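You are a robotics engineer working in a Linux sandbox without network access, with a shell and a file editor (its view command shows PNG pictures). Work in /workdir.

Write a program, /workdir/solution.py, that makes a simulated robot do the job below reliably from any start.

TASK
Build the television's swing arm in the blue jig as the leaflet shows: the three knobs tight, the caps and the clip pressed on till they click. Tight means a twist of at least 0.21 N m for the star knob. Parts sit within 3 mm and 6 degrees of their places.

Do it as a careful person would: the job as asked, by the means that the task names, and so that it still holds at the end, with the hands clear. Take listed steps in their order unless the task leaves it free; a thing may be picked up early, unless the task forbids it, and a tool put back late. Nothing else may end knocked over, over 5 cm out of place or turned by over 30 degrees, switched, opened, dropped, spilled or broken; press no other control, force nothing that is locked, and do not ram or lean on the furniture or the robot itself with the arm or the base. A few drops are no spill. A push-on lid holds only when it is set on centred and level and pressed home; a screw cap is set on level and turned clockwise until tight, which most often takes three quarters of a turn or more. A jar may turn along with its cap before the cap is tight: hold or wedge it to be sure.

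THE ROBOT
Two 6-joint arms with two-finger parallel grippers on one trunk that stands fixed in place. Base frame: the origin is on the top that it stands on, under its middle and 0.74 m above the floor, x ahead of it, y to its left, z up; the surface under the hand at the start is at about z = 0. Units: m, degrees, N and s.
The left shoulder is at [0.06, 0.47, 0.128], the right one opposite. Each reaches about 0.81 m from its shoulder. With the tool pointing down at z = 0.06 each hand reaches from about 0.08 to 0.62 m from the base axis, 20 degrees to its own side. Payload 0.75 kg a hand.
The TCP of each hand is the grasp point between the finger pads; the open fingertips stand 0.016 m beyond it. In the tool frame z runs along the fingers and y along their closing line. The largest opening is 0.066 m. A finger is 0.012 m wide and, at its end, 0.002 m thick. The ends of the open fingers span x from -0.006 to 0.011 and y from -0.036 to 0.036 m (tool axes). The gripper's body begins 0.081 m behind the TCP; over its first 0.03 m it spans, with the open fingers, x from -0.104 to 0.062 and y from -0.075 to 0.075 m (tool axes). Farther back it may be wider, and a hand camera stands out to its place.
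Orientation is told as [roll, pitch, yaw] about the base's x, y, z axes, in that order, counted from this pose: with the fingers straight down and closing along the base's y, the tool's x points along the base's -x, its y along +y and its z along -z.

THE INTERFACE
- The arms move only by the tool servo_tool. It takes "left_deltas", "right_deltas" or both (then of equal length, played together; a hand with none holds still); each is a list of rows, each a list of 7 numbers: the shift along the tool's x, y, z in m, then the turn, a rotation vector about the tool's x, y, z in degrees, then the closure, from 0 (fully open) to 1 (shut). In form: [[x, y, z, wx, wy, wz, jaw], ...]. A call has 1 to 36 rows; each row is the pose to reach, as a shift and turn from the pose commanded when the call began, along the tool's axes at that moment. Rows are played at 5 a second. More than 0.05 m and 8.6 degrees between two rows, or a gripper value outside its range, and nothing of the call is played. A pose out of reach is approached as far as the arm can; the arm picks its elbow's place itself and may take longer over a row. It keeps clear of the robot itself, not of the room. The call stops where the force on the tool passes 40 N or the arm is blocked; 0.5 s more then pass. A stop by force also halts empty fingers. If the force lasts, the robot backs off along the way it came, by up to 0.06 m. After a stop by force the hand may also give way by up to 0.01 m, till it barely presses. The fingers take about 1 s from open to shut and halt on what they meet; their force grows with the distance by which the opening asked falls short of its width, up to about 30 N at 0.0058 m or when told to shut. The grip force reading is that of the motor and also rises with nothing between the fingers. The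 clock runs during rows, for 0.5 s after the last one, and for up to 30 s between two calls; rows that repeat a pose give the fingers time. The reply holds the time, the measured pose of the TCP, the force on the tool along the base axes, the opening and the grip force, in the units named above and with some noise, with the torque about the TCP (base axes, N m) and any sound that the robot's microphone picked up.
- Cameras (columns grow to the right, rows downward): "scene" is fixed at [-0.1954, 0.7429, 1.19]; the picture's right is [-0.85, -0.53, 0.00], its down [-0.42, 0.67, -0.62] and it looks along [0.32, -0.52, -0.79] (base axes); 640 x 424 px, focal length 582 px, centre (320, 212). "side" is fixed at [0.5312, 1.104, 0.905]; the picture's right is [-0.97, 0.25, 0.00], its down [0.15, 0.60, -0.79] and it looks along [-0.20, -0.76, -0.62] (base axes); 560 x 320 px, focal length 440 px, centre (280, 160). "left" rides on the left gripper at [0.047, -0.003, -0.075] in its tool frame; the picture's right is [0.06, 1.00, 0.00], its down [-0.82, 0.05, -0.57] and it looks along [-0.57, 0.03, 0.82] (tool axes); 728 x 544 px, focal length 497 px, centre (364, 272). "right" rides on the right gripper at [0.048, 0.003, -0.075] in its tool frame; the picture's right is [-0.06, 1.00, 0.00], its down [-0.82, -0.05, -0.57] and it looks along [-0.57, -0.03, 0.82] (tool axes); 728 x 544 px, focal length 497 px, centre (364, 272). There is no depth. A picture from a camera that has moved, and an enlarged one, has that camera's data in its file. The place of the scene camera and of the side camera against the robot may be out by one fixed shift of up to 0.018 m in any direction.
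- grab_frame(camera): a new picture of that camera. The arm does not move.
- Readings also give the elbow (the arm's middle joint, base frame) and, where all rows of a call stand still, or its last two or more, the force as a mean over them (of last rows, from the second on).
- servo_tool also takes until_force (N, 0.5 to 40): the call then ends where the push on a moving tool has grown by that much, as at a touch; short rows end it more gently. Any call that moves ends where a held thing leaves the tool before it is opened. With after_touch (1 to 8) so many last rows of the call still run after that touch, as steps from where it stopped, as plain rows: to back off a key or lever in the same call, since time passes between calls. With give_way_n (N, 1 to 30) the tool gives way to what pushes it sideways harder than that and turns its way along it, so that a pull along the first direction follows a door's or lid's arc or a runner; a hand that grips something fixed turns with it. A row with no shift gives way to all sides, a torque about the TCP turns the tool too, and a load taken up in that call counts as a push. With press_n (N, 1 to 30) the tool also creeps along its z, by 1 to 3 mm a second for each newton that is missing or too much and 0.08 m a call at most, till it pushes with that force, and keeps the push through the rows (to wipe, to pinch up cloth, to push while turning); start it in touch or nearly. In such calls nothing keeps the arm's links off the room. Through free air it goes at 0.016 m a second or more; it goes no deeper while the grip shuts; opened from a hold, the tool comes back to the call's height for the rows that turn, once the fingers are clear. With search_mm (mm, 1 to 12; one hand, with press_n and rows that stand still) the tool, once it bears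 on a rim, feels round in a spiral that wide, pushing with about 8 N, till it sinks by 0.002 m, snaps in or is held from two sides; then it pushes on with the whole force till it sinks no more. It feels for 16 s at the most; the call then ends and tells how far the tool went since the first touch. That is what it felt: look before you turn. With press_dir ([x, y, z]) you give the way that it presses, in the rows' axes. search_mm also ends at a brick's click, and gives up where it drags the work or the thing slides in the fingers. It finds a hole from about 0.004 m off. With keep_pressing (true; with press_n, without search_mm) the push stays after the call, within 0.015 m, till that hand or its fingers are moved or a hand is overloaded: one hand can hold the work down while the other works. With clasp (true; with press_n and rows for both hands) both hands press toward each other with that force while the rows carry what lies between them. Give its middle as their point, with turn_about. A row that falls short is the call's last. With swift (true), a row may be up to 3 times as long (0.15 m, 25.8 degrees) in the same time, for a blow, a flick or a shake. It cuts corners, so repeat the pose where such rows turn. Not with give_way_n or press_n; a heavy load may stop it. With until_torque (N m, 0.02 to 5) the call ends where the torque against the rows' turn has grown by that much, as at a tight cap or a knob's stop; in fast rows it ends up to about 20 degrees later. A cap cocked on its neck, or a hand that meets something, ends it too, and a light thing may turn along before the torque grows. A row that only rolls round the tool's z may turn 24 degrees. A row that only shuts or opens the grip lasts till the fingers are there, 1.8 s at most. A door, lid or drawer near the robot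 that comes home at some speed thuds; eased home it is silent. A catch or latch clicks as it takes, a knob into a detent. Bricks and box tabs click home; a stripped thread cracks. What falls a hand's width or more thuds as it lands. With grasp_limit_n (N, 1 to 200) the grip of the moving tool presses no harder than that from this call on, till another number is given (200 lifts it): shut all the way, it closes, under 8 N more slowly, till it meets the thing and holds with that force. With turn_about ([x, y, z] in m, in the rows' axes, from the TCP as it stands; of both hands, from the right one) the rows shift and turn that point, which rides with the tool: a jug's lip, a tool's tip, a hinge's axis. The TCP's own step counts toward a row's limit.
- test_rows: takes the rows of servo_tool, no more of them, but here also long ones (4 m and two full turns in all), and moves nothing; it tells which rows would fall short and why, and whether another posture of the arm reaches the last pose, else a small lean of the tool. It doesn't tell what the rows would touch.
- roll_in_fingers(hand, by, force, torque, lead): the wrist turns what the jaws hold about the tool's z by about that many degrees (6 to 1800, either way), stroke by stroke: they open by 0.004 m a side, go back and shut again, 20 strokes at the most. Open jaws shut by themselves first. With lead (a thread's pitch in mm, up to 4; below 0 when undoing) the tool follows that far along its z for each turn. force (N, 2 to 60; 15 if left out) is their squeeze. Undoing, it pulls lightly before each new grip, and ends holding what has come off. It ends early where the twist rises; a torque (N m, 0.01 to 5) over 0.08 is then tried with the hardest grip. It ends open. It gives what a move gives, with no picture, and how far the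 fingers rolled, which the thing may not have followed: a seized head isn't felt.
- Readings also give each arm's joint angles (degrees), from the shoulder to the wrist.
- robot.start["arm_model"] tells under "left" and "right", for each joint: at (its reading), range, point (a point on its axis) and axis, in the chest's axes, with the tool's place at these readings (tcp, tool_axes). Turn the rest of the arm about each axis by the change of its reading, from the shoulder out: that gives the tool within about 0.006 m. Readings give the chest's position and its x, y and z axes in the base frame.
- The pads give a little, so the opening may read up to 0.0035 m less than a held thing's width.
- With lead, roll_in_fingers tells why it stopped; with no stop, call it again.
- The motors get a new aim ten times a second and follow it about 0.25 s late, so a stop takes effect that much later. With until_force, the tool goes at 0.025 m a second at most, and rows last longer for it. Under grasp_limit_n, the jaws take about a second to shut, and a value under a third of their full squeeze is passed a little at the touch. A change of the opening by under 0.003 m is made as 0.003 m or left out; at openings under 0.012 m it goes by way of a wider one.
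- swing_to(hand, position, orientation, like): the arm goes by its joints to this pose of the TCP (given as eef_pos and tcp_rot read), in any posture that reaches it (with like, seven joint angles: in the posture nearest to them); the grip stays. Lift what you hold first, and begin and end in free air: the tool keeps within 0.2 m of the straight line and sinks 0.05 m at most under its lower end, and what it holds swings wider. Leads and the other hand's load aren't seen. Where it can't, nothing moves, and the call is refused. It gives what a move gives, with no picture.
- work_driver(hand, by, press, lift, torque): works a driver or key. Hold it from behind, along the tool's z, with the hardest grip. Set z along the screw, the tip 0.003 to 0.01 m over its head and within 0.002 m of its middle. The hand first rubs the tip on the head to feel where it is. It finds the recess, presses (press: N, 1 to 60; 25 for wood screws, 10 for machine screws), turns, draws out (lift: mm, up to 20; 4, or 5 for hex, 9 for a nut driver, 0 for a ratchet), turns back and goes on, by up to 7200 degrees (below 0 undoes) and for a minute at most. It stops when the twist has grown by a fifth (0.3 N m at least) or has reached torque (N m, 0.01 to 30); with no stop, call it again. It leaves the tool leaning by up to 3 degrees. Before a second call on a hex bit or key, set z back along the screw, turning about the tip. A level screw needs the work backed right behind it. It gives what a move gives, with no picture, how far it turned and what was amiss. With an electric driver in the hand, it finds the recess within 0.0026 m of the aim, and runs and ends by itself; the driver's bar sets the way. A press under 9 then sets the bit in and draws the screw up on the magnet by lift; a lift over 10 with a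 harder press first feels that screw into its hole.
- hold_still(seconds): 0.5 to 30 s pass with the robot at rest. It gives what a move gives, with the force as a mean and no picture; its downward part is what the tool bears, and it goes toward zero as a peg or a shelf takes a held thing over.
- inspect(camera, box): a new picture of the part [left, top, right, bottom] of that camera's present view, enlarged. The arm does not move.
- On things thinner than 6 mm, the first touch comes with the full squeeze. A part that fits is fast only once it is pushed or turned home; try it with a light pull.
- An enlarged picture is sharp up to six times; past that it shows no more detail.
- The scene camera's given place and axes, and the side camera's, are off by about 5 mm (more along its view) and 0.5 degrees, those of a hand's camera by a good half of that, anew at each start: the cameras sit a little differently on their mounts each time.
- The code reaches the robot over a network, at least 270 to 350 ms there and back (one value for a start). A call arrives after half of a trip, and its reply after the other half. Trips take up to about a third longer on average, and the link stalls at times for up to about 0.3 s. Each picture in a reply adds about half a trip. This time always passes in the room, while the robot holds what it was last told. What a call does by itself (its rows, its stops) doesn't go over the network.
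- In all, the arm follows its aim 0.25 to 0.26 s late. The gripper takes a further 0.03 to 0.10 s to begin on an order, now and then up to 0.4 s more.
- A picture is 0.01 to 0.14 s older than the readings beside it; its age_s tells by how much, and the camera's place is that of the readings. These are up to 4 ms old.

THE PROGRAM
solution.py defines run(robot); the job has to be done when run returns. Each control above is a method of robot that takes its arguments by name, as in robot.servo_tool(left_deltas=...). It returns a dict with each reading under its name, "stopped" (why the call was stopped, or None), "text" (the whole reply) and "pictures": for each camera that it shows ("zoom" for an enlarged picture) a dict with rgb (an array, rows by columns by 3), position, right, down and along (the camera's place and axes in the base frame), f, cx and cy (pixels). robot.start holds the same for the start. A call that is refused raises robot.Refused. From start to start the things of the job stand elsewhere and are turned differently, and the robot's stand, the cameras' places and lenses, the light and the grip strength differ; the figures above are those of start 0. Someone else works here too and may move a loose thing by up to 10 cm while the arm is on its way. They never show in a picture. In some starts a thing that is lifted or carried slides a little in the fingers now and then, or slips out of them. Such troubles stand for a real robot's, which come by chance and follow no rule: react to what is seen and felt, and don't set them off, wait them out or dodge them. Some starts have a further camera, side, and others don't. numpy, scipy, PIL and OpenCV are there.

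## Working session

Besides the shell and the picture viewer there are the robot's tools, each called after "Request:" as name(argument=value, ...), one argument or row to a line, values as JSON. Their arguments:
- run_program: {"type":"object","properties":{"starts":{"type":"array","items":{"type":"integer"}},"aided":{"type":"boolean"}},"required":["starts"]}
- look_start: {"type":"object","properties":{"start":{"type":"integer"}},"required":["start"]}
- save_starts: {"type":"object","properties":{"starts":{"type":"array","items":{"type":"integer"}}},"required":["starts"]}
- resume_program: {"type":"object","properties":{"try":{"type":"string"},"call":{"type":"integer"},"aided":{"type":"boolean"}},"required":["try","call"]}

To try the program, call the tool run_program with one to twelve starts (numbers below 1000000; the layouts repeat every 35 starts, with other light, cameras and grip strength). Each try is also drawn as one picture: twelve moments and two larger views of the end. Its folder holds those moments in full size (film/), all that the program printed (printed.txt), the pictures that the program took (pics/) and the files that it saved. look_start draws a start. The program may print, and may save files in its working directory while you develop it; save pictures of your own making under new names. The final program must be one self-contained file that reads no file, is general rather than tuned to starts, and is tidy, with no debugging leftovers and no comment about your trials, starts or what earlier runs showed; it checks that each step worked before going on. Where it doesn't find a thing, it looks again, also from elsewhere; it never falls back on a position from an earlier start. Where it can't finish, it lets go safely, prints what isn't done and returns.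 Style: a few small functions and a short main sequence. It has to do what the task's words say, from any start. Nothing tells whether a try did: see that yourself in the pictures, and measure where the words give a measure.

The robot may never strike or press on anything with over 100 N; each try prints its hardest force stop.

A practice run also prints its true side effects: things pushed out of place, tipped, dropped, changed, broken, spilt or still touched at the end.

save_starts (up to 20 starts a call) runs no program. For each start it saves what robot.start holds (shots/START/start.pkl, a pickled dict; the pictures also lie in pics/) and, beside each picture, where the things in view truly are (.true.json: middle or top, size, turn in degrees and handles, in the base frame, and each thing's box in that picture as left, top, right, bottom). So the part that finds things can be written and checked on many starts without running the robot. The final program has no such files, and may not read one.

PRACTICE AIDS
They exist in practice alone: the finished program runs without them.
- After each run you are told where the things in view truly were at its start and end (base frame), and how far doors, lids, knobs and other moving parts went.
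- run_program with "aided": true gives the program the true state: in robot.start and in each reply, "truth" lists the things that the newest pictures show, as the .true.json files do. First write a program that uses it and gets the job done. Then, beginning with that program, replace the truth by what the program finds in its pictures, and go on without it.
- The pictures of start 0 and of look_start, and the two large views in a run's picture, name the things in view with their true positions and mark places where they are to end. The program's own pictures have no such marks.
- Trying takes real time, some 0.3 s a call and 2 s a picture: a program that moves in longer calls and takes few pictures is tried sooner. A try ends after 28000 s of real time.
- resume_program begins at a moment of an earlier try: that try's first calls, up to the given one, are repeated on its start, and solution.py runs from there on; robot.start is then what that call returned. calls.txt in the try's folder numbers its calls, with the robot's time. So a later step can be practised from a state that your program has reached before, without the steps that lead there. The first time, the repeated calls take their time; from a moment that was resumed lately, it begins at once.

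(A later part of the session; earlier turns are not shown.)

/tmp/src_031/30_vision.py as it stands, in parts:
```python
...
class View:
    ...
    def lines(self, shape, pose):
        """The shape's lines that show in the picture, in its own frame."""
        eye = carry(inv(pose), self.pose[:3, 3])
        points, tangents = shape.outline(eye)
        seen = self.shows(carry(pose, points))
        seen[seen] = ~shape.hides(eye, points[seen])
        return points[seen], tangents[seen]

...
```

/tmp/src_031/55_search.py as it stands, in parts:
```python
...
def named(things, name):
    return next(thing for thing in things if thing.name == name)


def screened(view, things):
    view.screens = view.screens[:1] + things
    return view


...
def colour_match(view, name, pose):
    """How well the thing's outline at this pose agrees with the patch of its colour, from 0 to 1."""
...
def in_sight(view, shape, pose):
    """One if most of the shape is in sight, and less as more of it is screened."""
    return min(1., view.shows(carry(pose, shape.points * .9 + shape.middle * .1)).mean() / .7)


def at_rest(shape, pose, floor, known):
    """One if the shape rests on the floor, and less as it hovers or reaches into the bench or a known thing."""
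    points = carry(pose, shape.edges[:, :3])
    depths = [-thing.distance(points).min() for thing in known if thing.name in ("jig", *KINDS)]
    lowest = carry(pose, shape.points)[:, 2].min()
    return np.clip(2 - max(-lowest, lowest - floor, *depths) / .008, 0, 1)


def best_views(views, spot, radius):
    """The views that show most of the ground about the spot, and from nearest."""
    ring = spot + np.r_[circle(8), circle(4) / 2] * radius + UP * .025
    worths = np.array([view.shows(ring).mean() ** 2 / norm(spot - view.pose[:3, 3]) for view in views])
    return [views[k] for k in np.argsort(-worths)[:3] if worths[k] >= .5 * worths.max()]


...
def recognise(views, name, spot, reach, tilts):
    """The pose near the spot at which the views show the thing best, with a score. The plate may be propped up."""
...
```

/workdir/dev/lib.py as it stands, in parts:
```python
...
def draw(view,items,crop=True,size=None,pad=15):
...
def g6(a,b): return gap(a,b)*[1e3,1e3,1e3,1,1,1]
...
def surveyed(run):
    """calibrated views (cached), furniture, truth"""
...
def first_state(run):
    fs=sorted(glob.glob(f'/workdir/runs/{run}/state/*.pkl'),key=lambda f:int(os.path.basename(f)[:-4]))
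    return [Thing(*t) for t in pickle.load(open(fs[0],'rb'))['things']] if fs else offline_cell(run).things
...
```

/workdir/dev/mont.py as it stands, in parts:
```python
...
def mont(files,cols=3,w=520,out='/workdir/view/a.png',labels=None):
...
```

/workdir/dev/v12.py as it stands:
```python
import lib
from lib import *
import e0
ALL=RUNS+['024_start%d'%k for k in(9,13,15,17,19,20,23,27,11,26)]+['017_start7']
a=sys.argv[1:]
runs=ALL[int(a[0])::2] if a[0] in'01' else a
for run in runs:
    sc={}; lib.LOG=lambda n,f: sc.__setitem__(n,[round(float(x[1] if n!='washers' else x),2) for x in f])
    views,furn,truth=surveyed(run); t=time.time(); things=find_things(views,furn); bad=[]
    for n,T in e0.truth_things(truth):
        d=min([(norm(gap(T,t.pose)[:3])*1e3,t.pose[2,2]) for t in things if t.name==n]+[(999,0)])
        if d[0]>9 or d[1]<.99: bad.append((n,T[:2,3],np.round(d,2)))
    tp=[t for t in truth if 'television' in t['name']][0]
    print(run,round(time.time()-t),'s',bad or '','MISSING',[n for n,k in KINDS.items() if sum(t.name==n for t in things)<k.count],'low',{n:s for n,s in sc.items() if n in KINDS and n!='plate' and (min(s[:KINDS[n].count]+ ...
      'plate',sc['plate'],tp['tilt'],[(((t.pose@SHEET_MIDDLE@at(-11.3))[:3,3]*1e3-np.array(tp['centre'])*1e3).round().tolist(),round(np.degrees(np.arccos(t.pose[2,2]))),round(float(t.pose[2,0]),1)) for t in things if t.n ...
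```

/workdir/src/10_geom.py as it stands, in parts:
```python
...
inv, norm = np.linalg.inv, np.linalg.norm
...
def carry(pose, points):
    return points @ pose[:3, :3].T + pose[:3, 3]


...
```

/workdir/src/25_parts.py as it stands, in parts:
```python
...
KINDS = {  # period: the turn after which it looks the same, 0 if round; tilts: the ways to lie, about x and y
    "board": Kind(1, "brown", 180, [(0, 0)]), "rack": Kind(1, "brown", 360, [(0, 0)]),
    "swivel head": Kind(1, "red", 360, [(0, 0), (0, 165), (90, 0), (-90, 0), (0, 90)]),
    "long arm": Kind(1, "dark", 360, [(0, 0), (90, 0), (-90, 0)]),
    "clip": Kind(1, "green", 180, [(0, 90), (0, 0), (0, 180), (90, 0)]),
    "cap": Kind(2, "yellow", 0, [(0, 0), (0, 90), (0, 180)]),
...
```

View /workdir/runs/033_start40/dbg/584a_pinch.jpg

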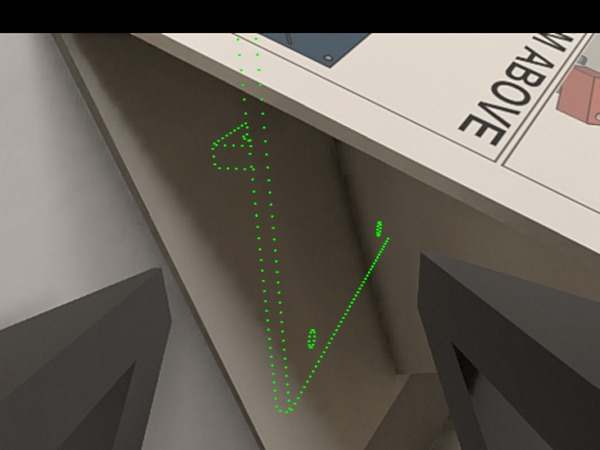

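```bash
cd /workdir; cat src/30_vision.py; grep -n "KINDS" -A16 src/25_parts.py | head -60
```

```text
# ---------------------------------------------------------------- pictures

COLOURS = {  # the least and the most hue (degrees, from -60), saturation and brightness against the surroundings
    "blue": ((190, .25, .1), (235, 1, 2)), "green": ((85, .25, .08), (165, 1, 2)),
    "yellow": ((41, .35, .3), (68, 1, 2)), "brown": ((17, .3, .1), (48, 1, 2)),
    "red": ((-20, .33, .15), (14, 1, 2)), "dark": ((-60, 0, 0), (300, .35, .66)), "grey": ((-60, 0, 0), (300, .24, 9)),
}


class View:
    """A picture with the pose of its camera."""

    def __init__(self, picture):
        self.rgb, self.f = picture["rgb"], picture["f"]
        self.centre = np.array([picture["cx"], picture["cy"]]) - .5
        self.pose = shift(*picture["position"])
        axes = np.c_[picture["right"], picture["down"], picture["along"]]
        self.pose[:3, :3] = Rotation.from_matrix(axes).as_matrix()
        self.screens = []

    @functools.lru_cache(5)
    def tone(self):
        return np.log(cv2.GaussianBlur(self.rgb.astype(np.float32), (0, 0), .8) + 30)

    @functools.lru_cache(4)
    def ridges(self):
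        """Padded half-size maps of the edges that run in each of eight directions."""
        small = cv2.resize(self.tone(), None, fx=.5, fy=.5, interpolation=cv2.INTER_AREA)
        dx, dy = (cv2.Scharr(small, -1, *order) / 32 for order in ((1, 0), (0, 1)))
        total = (dx ** 2 + dy ** 2).sum(2)
        shares = [((dx * c + dy * s) ** 2).sum(2) / (total + 1e-9) for c, s, _ in circle(16)[:8].tolist()]
        return [np.pad(share ** 3 * total / (total + .07 ** 2), 120) for share in shares]

    @functools.lru_cache(26)
    def mask(self, colour):
        """The pixels of that colour, or those near an edge."""
        if colour == "edge":
            edges = cv2.morphologyEx(self.tone(), cv2.MORPH_GRADIENT, np.ones((3, 3))).max(2)
            return cv2.dilate(edges, np.ones((5, 5))) > .09
        shades = cv2.cvtColor(cv2.blur(self.rgb, (3, 3)) / self.hand.cast.astype(np.float32), cv2.COLOR_RGB2HSV)
        shades[..., 0] = (shades[..., 0] + 60) % 360 - 60
        shades[..., 2] /= ndimage.grey_closing(shades[..., 2], 201) + 1
        return cv2.inRange(shades, *COLOURS[colour]) > 0

    def project(self, points):
        local = carry(inv(self.pose), points)
        return self.centre + self.f * local[..., :2] / np.maximum(local[..., 2:], 1e-4)

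    def ground(self, pixels, height=0.):
        """Where the rays through the pixels meet a level plane."""
        flat = (np.asarray(pixels) - self.centre) / self.f
        rays = flat @ self.pose[:3, :2].T + self.pose[:3, 2]
        return self.pose[:3, 3] + rays * (height - self.pose[2, 3]) / np.minimum(rays[..., 2:], -1e-3)

    def frames(self, points, margin=3):
        pixels = self.project(points)
        return ((pixels > margin) & (pixels < np.array(self.rgb.shape[1::-1]) - 1 - margin)).all(-1)

    def shows(self, points):
        """Which points lie in the picture, and not behind one of the known things that screen it."""
        seen, eye = self.frames(points), self.pose[:3, 3]
        if self.screens and seen.any():
            aheads = np.array([thing.middle for thing in self.screens]) - eye
            nearest = (aheads ** 2).sum(1) - ((unit(points[seen] - eye) @ aheads.T) ** 2).max(0)
            for thing, miss in zip(self.screens, nearest):
                if miss < thing.shape.radius ** 2:
                    seen[seen] = ~thing.hides(eye, points[seen])
        return seen

    def lines(self, shape, pose):
        """The shape's lines that show in the picture, in its own frame."""
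        eye = carry(inv(pose), self.pose[:3, 3])
        points, tangents = shape.outline(eye)
        seen = self.shows(carry(pose, points))
        seen[seen] = ~shape.hides(eye, points[seen])
        return points[seen], tangents[seen]

    def trace(self, lines, pose):
        """The lines' pixels and the directions across them."""
        points, tangents = lines
        pixels = self.project(carry(pose, points))
        ahead = unit(self.project(carry(pose, points + 1e-4 * tangents)) - pixels)
        return pixels, ahead[:, ::-1] * (1, -1)

    def contrast(self, pixels, normals, reach):
        """The edge strength across each line, from -reach to reach pixels."""
        spots = pixels[:, None] + np.arange(-reach - 1, reach + 2)[:, None] * normals[:, None]
        ahead = (normals[:, ::-1] * (1, -1))[:, None]
        tones = sum(cv2.remap(self.tone(), (spots + k * ahead).astype(np.float32), None, cv2.INTER_LINEAR,
                              borderMode=cv2.BORDER_REPLICATE) for k in (-1.5, 0, 1.5))
        return norm(tones[:, 2:] - tones[:, :-2], axis=2) / 6

    def nearest_edges(self, pixels, normals, spread):
        """For each line the offset to the likeliest edge, and a weight for it."""
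        reach = int(2.5 * spread) + 2
        profile = self.contrast(pixels, normals, reach)
        before, peak, after = profile[:, :-2], profile[:, 1:-1], profile[:, 2:]
        offsets = np.arange(1 - reach, reach) + (before - after) / (2 * np.minimum(before + after - 2 * peak, -1e-6))
        strength = peak ** 2 / (peak ** 2 + .035 ** 2) * (.8 + .2 * np.minimum(peak / .2, 1))
        weights = strength * np.exp(-.5 * (offsets / spread) ** 2) * ((peak >= before) & (peak > after))
        best = np.arange(len(pixels)), weights.argmax(1)
        return np.clip(offsets[best], -reach, reach), weights[best]

    def best_slide(self, pixels, normals, reach):
        """The shift in pixels that lays the lines on edges best, and how well it does so."""
        reach, ridges = min(int(reach / 2), 119), self.ridges()
        kinds = (np.arctan2(normals[:, 1], normals[:, 0]) % np.pi / np.pi * 8).astype(int) % 8
        every = len(pixels) // 250 + 1
        corners = np.round((pixels[::every] - .5) / 2).astype(int) + 120 - reach
        score = sum(ridges[k][v:v + 2 * reach + 1, u:u + 2 * reach + 1]
                    for k, (u, v) in zip(kinds[::every], corners)) / len(corners)
        _, best, _, spot = cv2.minMaxLoc(score)
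        return 2. * (np.array(spot) - reach), best


def slide(view, shape, pose, reach):
    """The pose moved level, by up to about reach, to where the shape's lines meet edges best; with a score."""
    lines = view.lines(shape, pose)
    if len(lines[0]) < 8:
        return pose, 0.
    middle = carry(pose, lines[0].mean(0))
    step, score = view.best_slide(*view.trace(lines, pose), reach * view.f / norm(middle - view.pose[:3, 3]))
    return shift(*(view.ground(view.project(middle) + step, middle[2]) - middle)) @ pose, score


def fit(views, shape, guess, slack, spread=4., pivot=None, jolt=0.):
    """Lays the shape's lines on the edges that are within about spread pixels. The slack tells how far the guess
    may be off, as three shifts (mm) and turns (degrees) about the pivot. Gives the pose and the share of lines met."""
    pivot = shift(*carry(guess, shape.middle)) if pivot is None else pivot
    shape, pose = Shape().join(shape, inv(pivot) @ guess), pivot @ nudged(np.eye(4), jolt * UNITS * slack)
    scale = np.array(slack) * ([MM] * 3 + [np.pi / 180] * 3)
    for round_, spread in enumerate([*np.geomspace(spread, 1, int(3 * np.log(spread)) + 2), 1]):
        if round_ % 3 == 0:
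            sights = [(view, view.lines(shape, pose)) for view in views]
            sights = [sight for sight in sights if len(sight[1][0]) >= 8]
        if not sights:
            return guess, 0.
        terms = [edge_terms(view, lines, pose, spread) for view, lines in sights]
        slopes, offsets, weights = (np.concatenate(column) for column in zip(*terms))
        slopes = slopes * scale
        strayed = gap(np.eye(4), inv(pivot) @ pose) / UNITS / slack
        trust = weights * min(1., 150 / len(weights)) / spread
        step = np.linalg.solve(slopes.T * trust @ slopes + np.eye(6), slopes.T * trust @ offsets - strayed) * scale
        pose = pose @ shift(*step[:3]) @ turn(*np.degrees(step[3:]))
    return pose @ inv(pivot) @ guess, weights.mean()


def best_fit(views, shape, guess, slack, pivot=None):
    """The best of many fits that begin all over the slack, and then near the best of those."""
    pivot = shift(*carry(guess, shape.middle)) if pivot is None else pivot
    jolts = np.r_[np.zeros((1, 6)), np.random.default_rng(0).normal(size=(15, 6))]
    best = max((fit(views, shape, guess, slack, 9, pivot, jolt) for jolt in jolts), key=second)
    near = gap(np.eye(4), inv(pivot) @ best[0] @ inv(guess) @ pivot) / UNITS / slack
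    return max(best, *(fit(views, shape, guess, slack, 4, pivot, near - .3 * jolt) for jolt in jolts[:10]), key=second)


def edge_terms(view, lines, pose, spread):
    """How each line moves with the pose, how far it lies from its edge, and that edge's weight."""
    pixels, normals = view.trace(lines, pose)
    relative = inv(view.pose) @ pose
    local = carry(relative, lines[0])
    pull = np.c_[normals, -(normals * local[:, :2]).sum(1) / local[:, 2]] * view.f / local[:, 2:] @ relative[:3, :3]
    return np.c_[pull, np.cross(lines[0], pull)], *view.nearest_edges(pixels, normals, spread)


124:KINDS = {  # period: the turn after which it looks the same, 0 if round; tilts: the ways to lie, about x and y
125-    "board": Kind(1, "brown", 180, [(0, 0)]), "rack": Kind(1, "brown", 360, [(0, 0)]),
126-    "swivel head": Kind(1, "red", 360, [(0, 0), (0, 165), (90, 0), (-90, 0), (0, 90)]),
127-    "long arm": Kind(1, "dark", 360, [(0, 0), (90, 0), (-90, 0)]),
128-    "clip": Kind(1, "green", 180, [(0, 90), (0, 0), (0, 180), (90, 0)]),
129-    "cap": Kind(2, "yellow", 0, [(0, 0), (0, 90), (0, 180)]),
130-    "bush": Kind(3, "brown", 0, [(0, 0), (0, 105), (0, 180)]),
131-    "knob": Kind(3, "dark", 60, [(0, 0), (0, 180), (90, 0)]),
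132-    "nylon washer": Kind(3, "grey", 0, [(0, 0)]), "steel washer": Kind(3, "grey", 0, [(0, 0)]),
133-    "short arm": Kind(1, "grey", 360, [(0, 0), (90, 0), (-90, 0)]),
134-    "plate": Kind(1, "grey", 360, [(0, 90), (0, -61), (0, -114), (0, -90), (20, -88, -20)]),
135-}
136-
137-
138-class Thing:
139-    def __init__(self, name, pose, shape=None):
140-        self.name, self.shape = name, shape or SHAPES[name]
```

```bash
cd /workdir; cat dev/debug.py; cat dev/v12.sh; ls dev; ls runs/033_start40; cat dev/p8.py
```

```text
import os, pickle, time, traceback
cv2.setNumThreads(1)
np.set_printoptions(suppress=True,linewidth=250,precision=3)
ST=dict(calls=0,clock=0,last=None,n=0)
def g6(a,b): return (gap(a,b)*[1e3,1e3,1e3,1,1,1]).round(1)
def LOG(*a):
    with open('log.txt','a') as f: print(f"[{ST['calls']} {ST['clock']:.0f}s]",*[round(float(x),4) if isinstance(x,(float,np.floating)) else x for x in a],file=f)
def draw(view,items,crop=True,size=None,pad=15):
    pts=[view.trace(view.lines(s,T),T)[0] for s,T in items]; allp=np.concatenate(pts+[np.zeros((0,2))]); H,W=view.rgb.shape[:2]
    x0,y0,w,h=0,0,W,H
    if crop and len(allp):
        c=(allp.min(0)+allp.max(0))/2; e=(allp.max(0)-allp.min(0))+2*pad; w=max(e[0],e[1]*4/3); h=w*3/4; x0,y0=c[0]-w/2,c[1]-h/2
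    k=(size or 728)/w
    im=cv2.warpAffine(np.ascontiguousarray(view.rgb[...,::-1]),np.array([[k,0,-x0*k],[0,k,-y0*k]]),(int(w*k+.5),int(h*k+.5)),flags=cv2.INTER_CUBIC)
    im=(255*(im/255.)**.8).astype(np.uint8)
    for p,col in zip(pts,[(0,255,0),(255,0,255),(255,255,0),(0,255,255)]*9):
        for u,v in p: cv2.circle(im,(int((u-x0)*k*16),int((v-y0)*k*16)),10,col,-1,cv2.LINE_AA,4)
    return im
def SHOW(tag,view,items,*a):
    os.makedirs('dbg',exist_ok=True); ST['n']+=1; name=f"{ST['calls']:03d}{'abcdefghij'[ST['n']%10]}_{tag}"
    cv2.imwrite(f"dbg/{name}.jpg",draw(view,items,True,600,30),[1,92]); LOG(name[3:],*a)
    pickle.dump(dict(png=cv2.imencode('.png',view.rgb)[1],pose=view.pose,f=view.f,centre=view.centre,cast=view.hand.cast,width=view.hand.width,tool=view.hand.pose,
        screens=[(t.name,t.pose) for t in view.screens],items=[(next((k for k,v in SHAPES.items() if v is s),None),T) for s,T in items],built=[(t.name,t.pose) for t in ST['cell'].built] if 'cell' in ST else []),open(f"dbg/{name}.pkl",'wb'))
class Spy:
    def __init__(s,r): s.r=r; s.start=r.start; s.Refused=r.Refused
    def __getattr__(s,name):
        def call(**k):
            if os.path.exists('/workdir/dev/ABORT'): raise SystemError('aborted')
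            ST['calls']+=1; ST['n']=-1; r=getattr(s.r,name)(**k); ST['clock']=r.get('clock',ST['clock']); ST['last']=r
            if r.get('truth'): ST['truth']=r['truth']
            with open('replies.txt','a') as f: print(ST['calls'],name,{a:(len(b) if 'deltas' in a else b) for a,b in k.items()},r['text'].replace('\n',' | '),file=f)
            if r.get('stopped') and 'changed by as much' not in r['stopped']: LOG('STOPPED',r['stopped'].replace('; the commanded pose is now the measured one',''))
            for l in r['text'].split('\n'):
                if any(w in l for w in('sound','click','thud','crack','heard')): LOG('SOUND',l)
            return r
        return call
def SURVEYED(cell,views):
    out={h.side:dict(mount=h.mount,views=[(cv2.imencode('.png',v.rgb)[1],v.joints) for v in views if v.hand is h]) for h in cell.hands}
    pickle.dump((out,cell.hands[0].robot.start.get('truth')),open('survey.pkl','wb')); LOG([h.flaws.round(1) for h in cell.hands],g6(np.eye(4),cell.built[0].pose)); SAVE(cell)
def SAVE(cell):
    ST['cell']=cell; os.makedirs('state',exist_ok=True); ix=lambda t:cell.things.index(t) if t else None
    pickle.dump(dict(hands=[{**h.__dict__,'robot':None,'first_view':dict(h.first_view.__dict__,rgb=None),'part':ix(h.part)} for h in cell.hands],things=[(t.name,t.pose) for t in cell.things],built=[ix(t) for t in cell.built]),open(f"state/{ST['calls']}.pkl",'wb')); LOG('SAVED',len(cell.built)-1,'built')
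def RESTORE(robot):
    robot=Spy(robot)
    if robot.start.get('clock',1)==0: c=ST['cell']=Cell(robot); c.get_bearings(); return c
    run,call=open('/workdir/dev/resume.txt').read().split(); d=pickle.load(open(f'/workdir/runs/{run}/state/{call}.pkl','rb')); ST['calls']=int(call)
    c=Cell.__new__(Cell); c.things=[Thing(*t) for t in d['things']]; c.built=[c.things[i] for i in d['built']]; c.hands=[]; c.mishaps=[]; c.surveys=1; c.furniture=[t for t in c.things if t.name not in KINDS and t.name!='jig']
    for h in d['hands']:
        c.hands.append(Hand.__new__(Hand)); c.hands[-1].__dict__={'sounds':'',**h,'robot':robot,'part':None if h['part'] is None else c.things[h['part']]}; v=c.hands[-1].first_view=View.__new__(View); v.__dict__=dict(h.get('first_view',dict(f=497,centre=np.array([363.5,271.5]))),rgb=np.zeros((544,728,3),np.uint8))
    ST['cell']=c; return c
def TRUE(name,near,want=None):
    ts=[t for t in ST.get('truth',[]) if name in t['name']]
    if ts: t=min(ts,key=lambda t:norm(t['centre']-near)); LOG('  TRUE',t['name'],t['centre'],t['yaw'],'tilt',t['tilt'],t['foot_top_z'],'' if want is None else f"ERR {((t['centre']-want)*1e3).round(1)}")
def KEEP(cell,views):
    os.makedirs('views',exist_ok=True)
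    pickle.dump(dict(views=[dict(png=cv2.imencode('.png',v.rgb)[1],pose=v.pose,f=v.f,centre=v.centre,cast=v.hand.cast,width=v.hand.width,screens=[('fingers',v.screens[0].pose)]) for v in views],
        things=[(t.name,t.pose) for t in cell.things],built=[cell.things.index(t) for t in cell.built],truth=ST.get('truth')),open(f"views/{ST['calls']}.pkl",'wb'))
#!/bin/bash
cd /workdir/dev; export OMP_NUM_THREADS=1; python3 v12.py 0 > /tmp/a0 2>&1 & python3 v12.py 1 > /tmp/a1 2>&1; wait; cat /tmp/a0 /tmp/a1 | sed 's/MISSING \[\]//; s/low {}//'
__pycache__
base.py
build.sh
c9.py
cams7.pkl
debug.py
e0.py
e1.py
e2.py
e3.py
e4.py
e5.py
e6.py
e7.py
ed.py
err.pkl
f1.py
g1.py
g2.py
g3.py
k1.py
lg.sh
lib.py
m1.py
m2.py
m3.py
m4.py
m5.py
m6.py
mont.py
p1.py
p1.sh
p2.py
p3.py
p4.py
p5.py
p6.py
p7.py
p8.py
q1.py
r.sh
rep.sh
resume.txt
s2.py
sm.py
t1.py
t2.py
t3.py
t_survey.py
undef.py
v1.py
v10.py
v11.py
v12.py
v12.sh
v13.py
v2.py
v3.py
v4.py
v5.py
v6.py
v7.py
v8.py
v9.py
y1.py
calls.txt
dbg
film
film.png
log.txt
pics
printed.txt
replies.txt
solution.py
state
survey.pkl
views
import lib
from lib import *
lib.LOG=lambda *a: print(*a,end=' ')
def state(run,call=None):
    call=call or max(int(f[:-4]) for f in os.listdir(f'/workdir/runs/{run}/state'))
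    d=pickle.load(open(f'/workdir/runs/{run}/state/{call}.pkl','rb'))
    c=Cell.__new__(Cell); c.things=[Thing(*t) for t in d['things']]; c.built=[c.things[i] for i in d['built']]; c.hands=[]; c.mishaps=[]; c.surveys=1
    for h in d['hands']:
        c.hands.append(Hand.__new__(Hand)); c.hands[-1].__dict__={**h,'part':None}; v=c.hands[-1].first_view=View.__new__(View); v.__dict__=dict(h['first_view'],rgb=np.zeros((544,728,3),np.uint8))
    return c
if __name__=='__main__':
  np.set_printoptions(precision=2)
  for d in sorted(glob.glob(f'/workdir/runs/{sys.argv[1]}_start*')):
    c=state(d.split('/')[-1]); head=named(c.built,'swivel head'); print('\n',d[-3:],end=' ')
    try: s=next_step(c,[head],head.pose,.058)
    except Trouble as e: print(e)
```

```bash
cd /workdir; cat dev/v12.py; cat dev/lib.py; cat dev/v13.py; sed -n 1,123p src/25_parts.py
```

```text
import lib
from lib import *
import e0
ALL=RUNS+['024_start%d'%k for k in(9,13,15,17,19,20,23,27,11,26)]+['017_start7']
a=sys.argv[1:]
runs=ALL[int(a[0])::2] if a[0] in'01' else a
for run in runs:
    sc={}; lib.LOG=lambda n,f: sc.__setitem__(n,[round(float(x[1] if n!='washers' else x),2) for x in f])
    views,furn,truth=surveyed(run); t=time.time(); things=find_things(views,furn); bad=[]
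    for n,T in e0.truth_things(truth):
        d=min([(norm(gap(T,t.pose)[:3])*1e3,t.pose[2,2]) for t in things if t.name==n]+[(999,0)])
        if d[0]>9 or d[1]<.99: bad.append((n,T[:2,3],np.round(d,2)))
    tp=[t for t in truth if 'television' in t['name']][0]
    print(run,round(time.time()-t),'s',bad or '','MISSING',[n for n,k in KINDS.items() if sum(t.name==n for t in things)<k.count],'low',{n:s for n,s in sc.items() if n in KINDS and n!='plate' and (min(s[:KINDS[n].count]+[1])<.55 or len(s)>KINDS[n].count)},
      'plate',sc['plate'],tp['tilt'],[(((t.pose@SHEET_MIDDLE@at(-11.3))[:3,3]*1e3-np.array(tp['centre'])*1e3).round().tolist(),round(np.degrees(np.arccos(t.pose[2,2]))),round(float(t.pose[2,0]),1)) for t in things if t.name=='plate'],flush=True)
import glob, pickle, json, sys, os, time
sys.path.insert(0,'/workdir/dev')
for f in sorted(glob.glob('/workdir/src/*.py')): exec(compile(open(f).read(),f,'exec'))
from mont import mont
LOG=SHOW=TRUE=lambda *a,**k:None
np.set_printoptions(suppress=True,linewidth=200,precision=4)
def load(run):
    start,L=pickle.load(open(f'/workdir/runs/{run}/log.pkl','rb')); V={}
    for l in L:
        if l[0] in('snap','zoom'):
            r=l[4] if l[0]=='snap' else l[3]; p=dict(list(r['pictures'].values())[0]); p['rgb']=cv2.imread(f'/workdir/runs/{run}/{l[2]}.png')[...,::-1].copy()
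            v=View(p); v.cam=l[1]; v.name=l[2]; v.read=l[3]; v.truth=r.get('truth'); V[l[2]]=v
    return start,V
def draw(view,items,crop=True,size=None,pad=15):
    pts=[view.trace(view.lines(s,T),T)[0] for s,T in items]; allp=np.concatenate(pts); H,W=view.rgb.shape[:2]
    x0,y0,w,h=0,0,W,H
    if crop and len(allp):
        c=(allp.min(0)+allp.max(0))/2; e=(allp.max(0)-allp.min(0))+2*pad; w=max(e[0],e[1]*4/3); h=w*3/4; x0,y0=c[0]-w/2,c[1]-h/2
    k=(size or 728)/w
    im=cv2.warpAffine(np.ascontiguousarray(view.rgb[...,::-1]),np.array([[k,0,-x0*k],[0,k,-y0*k]]),(int(w*k+.5),int(h*k+.5)),flags=cv2.INTER_CUBIC)
    im=(255*(im/255.)**.7).astype(np.uint8)
    for p,col in zip(pts,[(0,255,0),(255,0,255),(255,255,0),(0,255,255)]*9):
        for u,v in p: cv2.circle(im,(int((u-x0)*k*16),int((v-y0)*k*16)),10,col,-1,cv2.LINE_AA,4)
    return im
def refine(make,par,free,obs,rounds=(3,2,1.5,1,1)):
    """obs: list of [view,pose,slack]; joint fit of shape parameters and per-view poses"""
    from scipy.spatial import cKDTree
    par=dict(par); p0=dict(par); prior=[o[1].copy() for o in obs]; n=len(free)
    for sp in rounds:
        cache={}
        N=n+6*len(obs); A=np.eye(N); b=np.zeros(N); A[:n,:n]/=4; b[:n]=-np.array([par[k]-p0[k] for k in free])/4; sc=[]
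        for i,(v,T,sl) in enumerate(obs):
            kw=getattr(v,'kw',{})
            if str(kw) not in cache: cache[str(kw)]=make(**{**par,**kw}),[make(**{**par,**kw,k:par[k]+.05}) for k in free]
            S,Sd=cache[str(kw)]; ln=v.lines(S,T)
            if len(ln[0])<8: sc.append(0); continue
            J,off,w=edge_terms(v,ln,T,sp); scale=np.array(sl)*([MM]*3+[np.pi/180]*3); Jp=np.zeros((len(off),n)); sc.append(w.mean())
            for j,D in enumerate(Sd):
                P,t=D.outline(carry(inv(T),v.pose[:3,3])); _,idx=cKDTree(np.c_[P,t*.01]).query(np.c_[ln[0],ln[1]*.01])
                d=P[idx]-ln[0]; tm=unit(t[idx]+ln[1]); d-=tm*(d*tm).sum(1,keepdims=True); d[norm(d,axis=1)>.4*MM]=0
                Jp[:,j]=(J[:,:3]*d).sum(1)/.05
            Jf=np.c_[Jp,J*scale]; ix=np.r_[:n,n+6*i:n+6*i+6]
            A[np.ix_(ix,ix)]+=Jf.T*w@Jf; b[ix]+=Jf.T*w@off
            b[ix[n:]]-=gap(np.eye(4),inv(prior[i])@T)/MM**np.array([1,1,1,0,0,0])/sl
        x=np.linalg.solve(A,b)
        for j,k in enumerate(free): par[k]+=x[j]
        for i,o in enumerate(obs):
            s=x[n+6*i:n+6*i+6]*o[2]; o[1]=o[1]@shift(*s[:3]*MM)@turn(*s[3:])
    print({k:round(float(par[k]),2) for k in free},np.round(sc[:12],2))
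    return par

import inspect
def defaults(f): return {k:p.default for k,p in inspect.signature(f).parameters.items()}
DOWN_=turn(y=180)
def tool_of(r,side):
    T=shift(*r[side+'_eef_pos']); T[:3,:3]=Rotation.from_euler('xyz',r[side+'_tcp_rot'],degrees=True).as_matrix(); return T@DOWN_
def g6(a,b): return gap(a,b)*[1e3,1e3,1e3,1,1,1]
def load_survey(run):
    out,truth=pickle.load(open(f'/workdir/runs/{run}/survey.pkl','rb')); hands=[]; views={}
    for side,o in out.items():
        h=Hand.__new__(Hand); h.side=side; h.shoulder=o.get('shoulder',np.array([.06,.47 if side=='left' else -.47,.128])); h.flaws=np.zeros(12); h.drift=np.eye(4); h.eye=h.mount=o['mount']; h.part=None; h.width=OPEN
        vs=[]
        for png,j in o['views']:
            v=View(dict(rgb=cv2.imdecode(png,1),f=o.get('f',497),cx=364,cy=272,position=(0,0,0),right=(1,0,0),down=(0,1,0),along=(0,0,1)))
            v.joints=j; v.fingers=finger_shape(OPEN,.8); v.hand=h; vs.append(h.placed(v))
        h.joints=j; hands.append(h); views[h]=vs
    return hands,views,truth
def calibrated(run):
    hands,V,truth=load_survey(run); views=sum(V.values(),[])
    for h in hands: find_eye(h,V[h]); [h.placed(v) for v in V[h]]
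    return hands,views,find_jig(hands,views),truth
def mosaic(views,frame=np.eye(4),xr=(-.15,.85),yr=(-1,1),res=.003):
    G=np.mgrid[xr[1]:xr[0]:-res,yr[1]:yr[0]:-res,0:1].transpose(1,2,3,0)[:,:,0]; G=carry(frame,G); im=np.zeros(G.shape,np.uint8); best=np.full(G.shape[:2],9.)
    for v in views:
        d=norm(G-v.pose[:3,3],axis=2); ok=d<best; ok[ok]=v.shows(G[ok]); c,r=v.project(G[ok]).round().astype(int).T; im[ok]=v.rgb[r,c,::-1]; best[ok]=d[ok]
    return im
RUNS=['011_start%d'%k for k in(0,3,5,8,11,12,21,22)]+['010_start16','010_start26']
def offline_cell(run):
    f=f'/tmp/cell_{run}.pkl'
    if not os.path.exists(f):
        views,furn,truth=surveyed(run); hands=[views[0].hand,views[-1].hand]; x=([h.__dict__ for h in hands],[(t.name,t.pose) for t in find_things(views,furn)]); pickle.dump(x,open(f,'wb'))
    hs,ts=pickle.load(open(f,'rb')); c=Cell.__new__(Cell); c.hands=[Hand.__new__(Hand) for _ in hs]
    for h,d in zip(c.hands,hs): h.__dict__=d; h.home=shift(.3, h.shoulder[1] * .95, HIGH) @ DOWN
    c.things=[Thing(*t) for t in ts]; c.built=c.things[:1]; c.mishaps=[]; return c
def surveyed(run):
    """calibrated views (cached), furniture, truth"""
    f=f'/tmp/cal_{run}.pkl'; hands,V,truth=load_survey(run); views=sum(V.values(),[])
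    if not os.path.exists(f):
        for h in hands: find_eye(h,V[h]); [h.placed(v) for v in V[h]]
        furn=find_furniture(hands,views,find_jig(hands,views)); pickle.dump(([(h.flaws,h.eye,h.cast) for h in hands],[(t.name,t.pose) for t in furn]),open(f,'wb'))
    hs,ts=pickle.load(open(f,'rb'))
    for h,d in zip(hands,hs): h.flaws,h.eye,h.cast=d; [h.placed(v) for v in V[h]]
    return views,[Thing(*t) for t in ts],truth
def kept(f):
    d=pickle.load(open(f,'rb')); vs=[]
    for e in d['views']:
        v=View(dict(rgb=cv2.imdecode(e['png'],1),f=e['f'],cx=0,cy=0,position=(0,0,0),right=(1,0,0),down=(0,1,0),along=(0,0,1))); v.centre=e['centre']; v.pose=e['pose']
        v.screens=[Thing(n,p,finger_shape(e['width'],.8)) for n,p in e['screens']]; v.hand=next((u.hand for u in vs if (u.hand.cast==e['cast']).all()),Hand.__new__(Hand)); v.hand.cast=e['cast']; vs.append(v)
    return vs,[Thing(*t) for t in d['things']],d['truth']
def first_state(run):
    fs=sorted(glob.glob(f'/workdir/runs/{run}/state/*.pkl'),key=lambda f:int(os.path.basename(f)[:-4]))
    return [Thing(*t) for t in pickle.load(open(fs[0],'rb'))['things']] if fs else offline_cell(run).things
def state(run,call):
    d=pickle.load(open(f'/workdir/runs/{run}/state/{call}.pkl','rb'))
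    c=Cell.__new__(Cell); c.things=[Thing(*t) for t in d['things']]; c.built=[c.things[i] for i in d['built']]; c.hands=[]; c.furniture=[t for t in c.things if t.name not in KINDS and t.name!='jig']
    for h in d['hands']: c.hands.append(Hand.__new__(Hand)); c.hands[-1].__dict__={**h,'part':None}
    c.mishaps=[]
    return c
import lib
from lib import *
import e0
ims=[]
for arg in sys.argv[1:]:
    run,name,*k=arg.split(':'); views,furn,truth=surveyed(run)
    known=[t for t in first_state(run) if t.name not in KINDS or 'washer' in t.name or list(KINDS).index(t.name)<list(KINDS).index(name)]
    spots=likely_spots([screened(v,known) for v in views],KINDS[name].colour,SHAPES[name].radius,known)
    cs=[np.array(t['centre']) for t in truth if name in t['name']]
    for c in ([np.array([*eval(k[0]),0.01])] if k and ',' in k[0] else [cs[int(k[0])]] if k else cs):
        d=norm((spots-c)[:,:2],axis=1); S=SHAPES[name]; sp=spots[d.argmin()]
        pose,s=recognise(views,name,sp,.01+S.radius*.7,KINDS[name].tilts); vs=best_views(views,sp,S.radius*.7)
        print(arg,'rank',d.argmin(),round(d.min()*1e3),'score',round(s,2),'rest',round(at_rest(S,pose,sp[2],known),2),'col',np.round([colour_match(v,name,pose) for v in vs],2),'sight',np.round([in_sight(v,S,pose) for v in vs],2),(carry(pose,S.middle)-c).round(3))
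        ims+=[draw(v,[(S,pose)],True,500,15) for v in (vs*3)[:3]]
mont(ims,3,500)
# ---------------------------------------------------------------- the things
# A part's origin lies on the face that it sits on, with z up as it is built in.

SIDEWAYS = turn(z=90) @ turn(x=90)
WASHER, FLANGE, LINK, BOSS, POST = 4, 3, 22, 22.5, 48.5
FIRST_SEAT = at(z=33, yaw=-14)
NEXT_SEAT = {"long arm": at(140, 0, BOSS, 40), "short arm": at(110, 0, BOSS, -76)}
RESTS = {"long arm": 118.3, "short arm": 88.4, "swivel head": 27.2}
STUDS, STUD_GAP, TAB = at(47, 0, BOSS), 19, 5.5
SHEET, SHEET_MIDDLE = 3.4, at(15.3, 0, 8)
CLIP_SEAT = at(70, 0, LINK + .8)


def with_post(shape, seat):
    return shape.rod(5.9, 0, 27.5, seat).rod(3.8, 27.5, POST - .5, seat)


def jig_shape():
    shape = Shape(3).box(-64.6, 325, -82.9, 56.4, 0, 11.3).box(-64.6, -49.6, -47.5, 47.5, 11.3, 81)
    shape.box(-49.6, -45, -38, 38, 14, 78).box(-45, 0, -17.7, 17.7, 11.3, 33).rod(17.7, 11.3, 33)
    for x in (-30, 310.6):
        for y in (-69.7, 47.1):
            shape.rod(4.3, 11.3, 14.1, at(x, y))
    frame = FIRST_SEAT
    for link, out in RESTS.items():
        frame = frame @ at(z=WASHER + FLANGE)
        shape.box(-4.75, 4.75, -18.8, 18.8, 11.3 - frame[2, 3] / MM, 0, frame @ at(out))
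        for side in (0, 180):
            horn = [(12.9, 0), (18.8, 0), (18.8, 11.2), (16, 11.2), (12.9, 6.2)]
            shape.prism(horn, -4.75, 4.75, frame @ at(out, yaw=side) @ SIDEWAYS)
        frame = frame @ NEXT_SEAT.get(link, np.eye(4))
    return with_post(shape, FIRST_SEAT).trimmed()


def link_shape(length):
    shape = Shape(2.5).rod(16.9, 0, LINK).rod(16.9, 0, BOSS, at(length)).box(0, length, -11.7, 11.7, 0, LINK)
    return with_post(shape.ring(9.05, LINK), at(length, z=BOSS)).trimmed()


def head_shape():
    shape = Shape().rod(16.95, 0, LINK).box(0, 40, -11.7, 11.7, 0, LINK).box(37, 58, -27.8, 27.8, 0, BOSS)
    for y in (STUD_GAP, -STUD_GAP):
        shape.rod(3.9, 0, 16.3, STUDS @ at(y=y))
    return shape.ring(9.15, LINK).trimmed()


def knob_shape():
    shape = Shape(1.5).solid(circle(12) * 15.7, 5.5, 17).rod(6.3, 0, 5.5).ring(6.3, 17).ring(4.2, 17).ring(4.2, 0)
    angles = np.linspace(0, 2 * np.pi, 61)
    radii = 15.5 + 1.2 * np.cos(6 * angles)
    for z in (5.5, 17):
        shape.path(np.c_[radii * np.cos(angles), radii * np.sin(angles), z + 0 * angles])
    return shape


def plate_shape():
    shape = Shape(2.5).box(-SHEET / 2, SHEET / 2, -56.4, 56.4, -47.4, 47.4, SHEET_MIDDLE).box(-9, 13.6, -28, 28, 0, TAB)
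    for side in (1, -1):
        for end in (1, -1):
            shape.ring(4.25, TAB * (end > 0), at(y=side * STUD_GAP))
            for face in (1, -1):
                shape.ring(2.3, face * SHEET / 2, SHEET_MIDDLE @ at(0, 37.5 * side, 37.5 * end) @ SIDEWAYS)
    return shape.trimmed()


def clip_shape():
    shape = Shape(1.5).box(-7.6, 7.6, -15.4, 15.4, 0, 2.9).box(-7.6, 7.6, -8.8, 8.8, 11, 13.9)
    for side in (0, 180):
        shape.box(-7.6, 7.6, 12.6, 15.4, -13.5, 0, at(yaw=side)).box(-7.6, 7.6, 5.7, 8.8, 2.9, 11, at(yaw=side))
    return shape.trimmed()


def board_shape():
    shape = Shape(3).box(-94.8, 94.8, -55.9, 55.9, 0, 7.6)
    for x, y in itertools.product((-64, 0, 64), (-32, 32)):
        shape.solid(circle(8) * 10, 7.6, 18, at(x, y))
    return shape


def rack_shape():
    shape = Shape(3).box(-40, 16, -60, 60, 0, 5.8)
    return shape.box(2, 6.8, -60, 60, 5.8, 22.7).box(-6.8, -2, -60, 60, 5.8, 22.7).trimmed()


def leaflet_shape():
    shape = Shape(5).box(0, 3, -210, 210, 0, 297, at(z=3) @ turn(y=31))
    return shape.solid([(5, 0), (300, 0), (150, 235)], -210, 210, turn(x=90))


def bench_shape():
    """The bench's top, with the walls behind it and to its right."""
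    shape = Shape(20).path([(-710, -432, 0), (710, -432, 0), (710, 432, 0), (-710, 432, 0), (-710, -432, 0)])
    return shape.solid(circle(4) * 1000 + (1427, 0, 0), 0, 900).solid(circle(4) * 1000 + (0, 1150, 0), 0, 900)


@functools.lru_cache(8)
def finger_shape(width, margin=0.):
    """The fingers in the tool's frame, as the hand's camera sees them."""
    shape = Shape(1.5)
    for side in (1, -1):
        corners = np.array([(16, 17.8, -20.5), (8.9, 1.6, 15.5), (8.9, 0, 15.5), (-1, 0, 15.5), (-22.9, 6.2, -44.5),
                            (-34, 9, -75), (-34, 43, -75), (27, 43, -75), (27, 9, -75)])
        knuckle = np.array([(x, y, z) for x, z in ((15, -28), (24, -35), (26, -48), (15, -80)) for y in (4, 60)])
        corners, knuckle = ((points + (0, width / 2 / MM, 0)) * (1, side, 1) for points in (corners, knuckle))
        shape.path(corners[:5]).path(corners[[2, 3, 2, 3]])
        for points in (corners, knuckle):
            shape.hull(np.concatenate([points + margin * step for step in np.r_[np.eye(3), -np.eye(3)]]))
    return shape


SHAPES = {
    "jig": jig_shape(), "rack": rack_shape(), "leaflet": leaflet_shape(), "bench": bench_shape(),
    "pole": Shape(20).rod(55, 0, 45).rod(45, 45, 700), "arm's foot": Shape(20).rod(105, 0, 125).rod(88, 125, 165),
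    "board": board_shape(),
    "long arm": link_shape(140), "short arm": link_shape(110), "swivel head": head_shape(),
    "nylon washer": Shape(1.5).rod(16, 0, WASHER).ring(6.3, WASHER),
    "steel washer": Shape(1.5).rod(15, 0, WASHER).ring(4.35, WASHER),
    "bush": Shape(1.5).rod(14, 0, 2.8).rod(8.73, 2.8, 22.8).ring(6.2, 22.8).ring(6.2, 0).trimmed(),
    "knob": knob_shape(), "plate": plate_shape(), "cap": Shape(1.2).rod(7.3, 0, 12.8).ring(4.2, 0),
    "clip": clip_shape(),
}

Kind = collections.namedtuple("Kind", "count colour period tilts")
```

View /workdir/runs/033_start40/film.png

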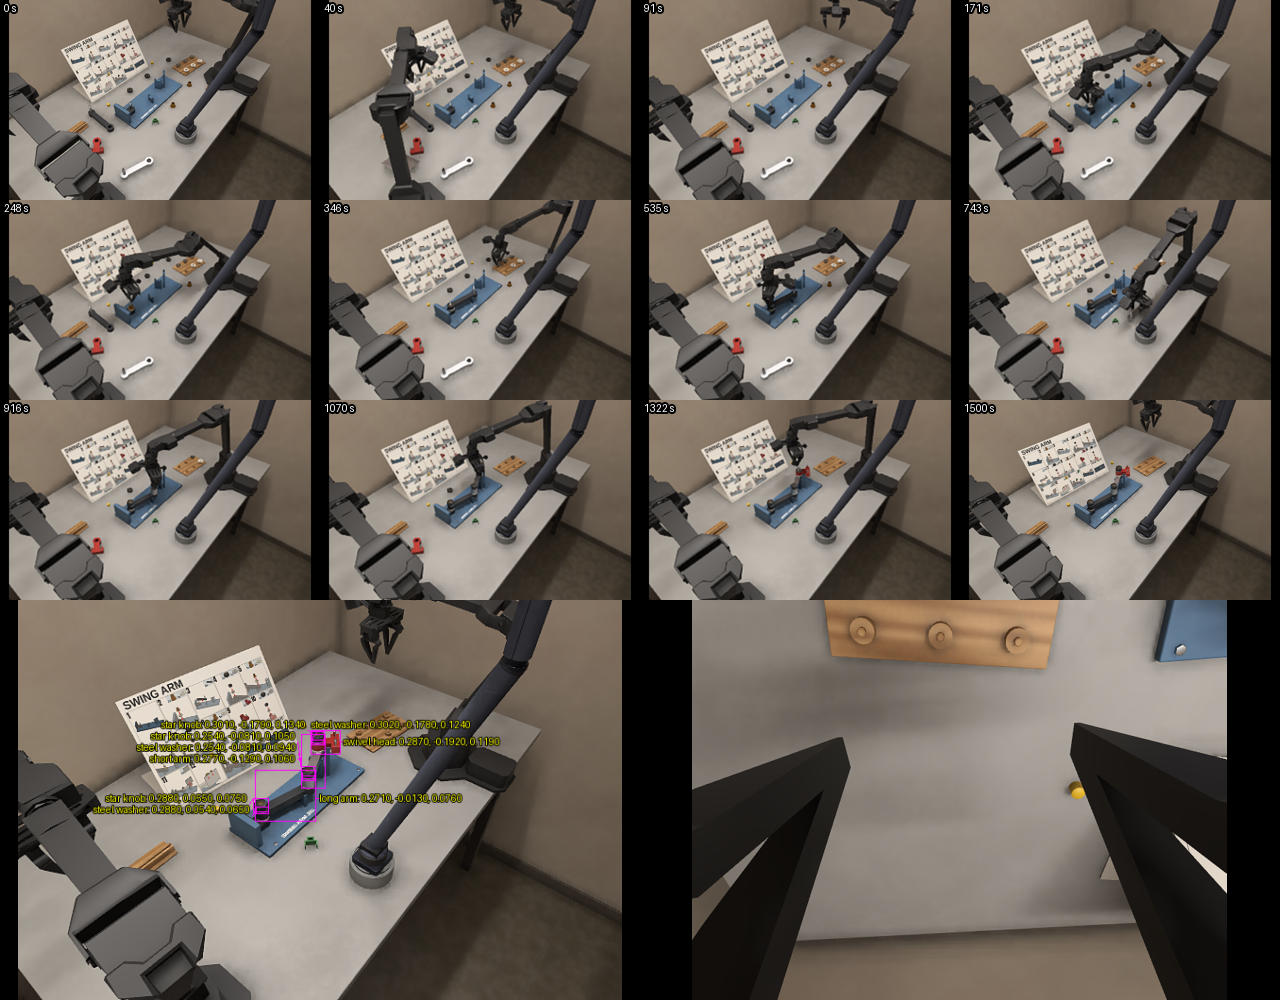

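```bash
cd /workdir/dev; cat > v14.py <<'E'
import lib
from lib import *
run=sys.argv[1]
views,furn,truth=surveyed(run)
st=first_state(run)
lf=named(st,'leaflet'); jig=named(st,'jig'); print('leaflet rel',g6(np.eye(4),inv(jig.pose)@lf.pose), lf.pose[:3,3])
print([ (t['name'],t['centre'],t['yaw']) for t in truth if 'leaf' in t['name'] or 'telev' in t['name']])
pl=named(st,'plate'); known=[t for t in st if t is not pl]
vs=best_views([screened(v,known) for v in views],pl.middle,pl.shape.radius)
ims=[draw(v,[(pl.shape,pl.pose),(lf.shape,lf.pose)],False,600) for v in vs]
print([in_sight(v,pl.shape,pl.pose) for v in vs],[colour_match(v,'plate',pl.pose) for v in vs],[len(v.lines(pl.shape,pl.pose)[0]) for v in vs])
c=np.array([t['centre'] for t in truth if 'telev' in t['name']][0])*(1,1,0)
pose,s=recognise(views,'plate',c,.06,KINDS['plate'].tilts[1:]); print(s,carry(pose,pl.shape.middle))
vs=best_views(views,c,pl.shape.radius)
print([in_sight(v,pl.shape,pose) for v in vs],[colour_match(v,'plate',pose) for v in vs],[len(v.lines(pl.shape,pose)[0]) for v in vs], at_rest(pl.shape,pose,0,known))
ims=(ims*3)[:3]+[draw(v,[(pl.shape,pose)],False,600) for v in vs]
mont(ims,3,600)
E
python3 v14.py 033_start40; cat mont.py
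```

```text
leaflet rel [ 39.7352 202.3241   2.7574  -0.5876   0.3419  86.6726] [0.4904 0.014  0.0028]
[('television plate', [0.25, 0.394, 0.011], -77.0)]
[1.0] [np.float64(0.9591354272205337)] [235]
0.8383824071224485 [0.2482 0.3916 0.0088]
[1.0, 1.0, 1.0] [1.0, 1.0, 1.0] [309, 277, 254] 1.0
import sys, cv2, numpy as np
def mont(files,cols=3,w=520,out='/workdir/view/a.png',labels=None):
    ims=[]
    for n,f in enumerate(files):
        im=cv2.imread(f) if isinstance(f,str) else f
        im=cv2.resize(im,(w,int(w*im.shape[0]/im.shape[1])),interpolation=cv2.INTER_AREA if w<im.shape[1] else cv2.INTER_CUBIC)
        t=labels[n] if labels else (f.split('/')[-1][:-4] if isinstance(f,str) else '')
        cv2.putText(im,str(t),(4,16),0,0.5,(0,0,255),1); ims.append(im)
    h=max(i.shape[0] for i in ims)
    ims=[np.pad(i,((0,h-i.shape[0]),(0,0),(0,0))) for i in ims]
    while len(ims)%cols: ims.append(ims[0]*0)
    cv2.imwrite(out,np.vstack([np.hstack(ims[k:k+cols]) for k in range(0,len(ims),cols)]))
if __name__=='__main__': mont(sys.argv[3:],int(sys.argv[1]),int(sys.argv[2]))
```

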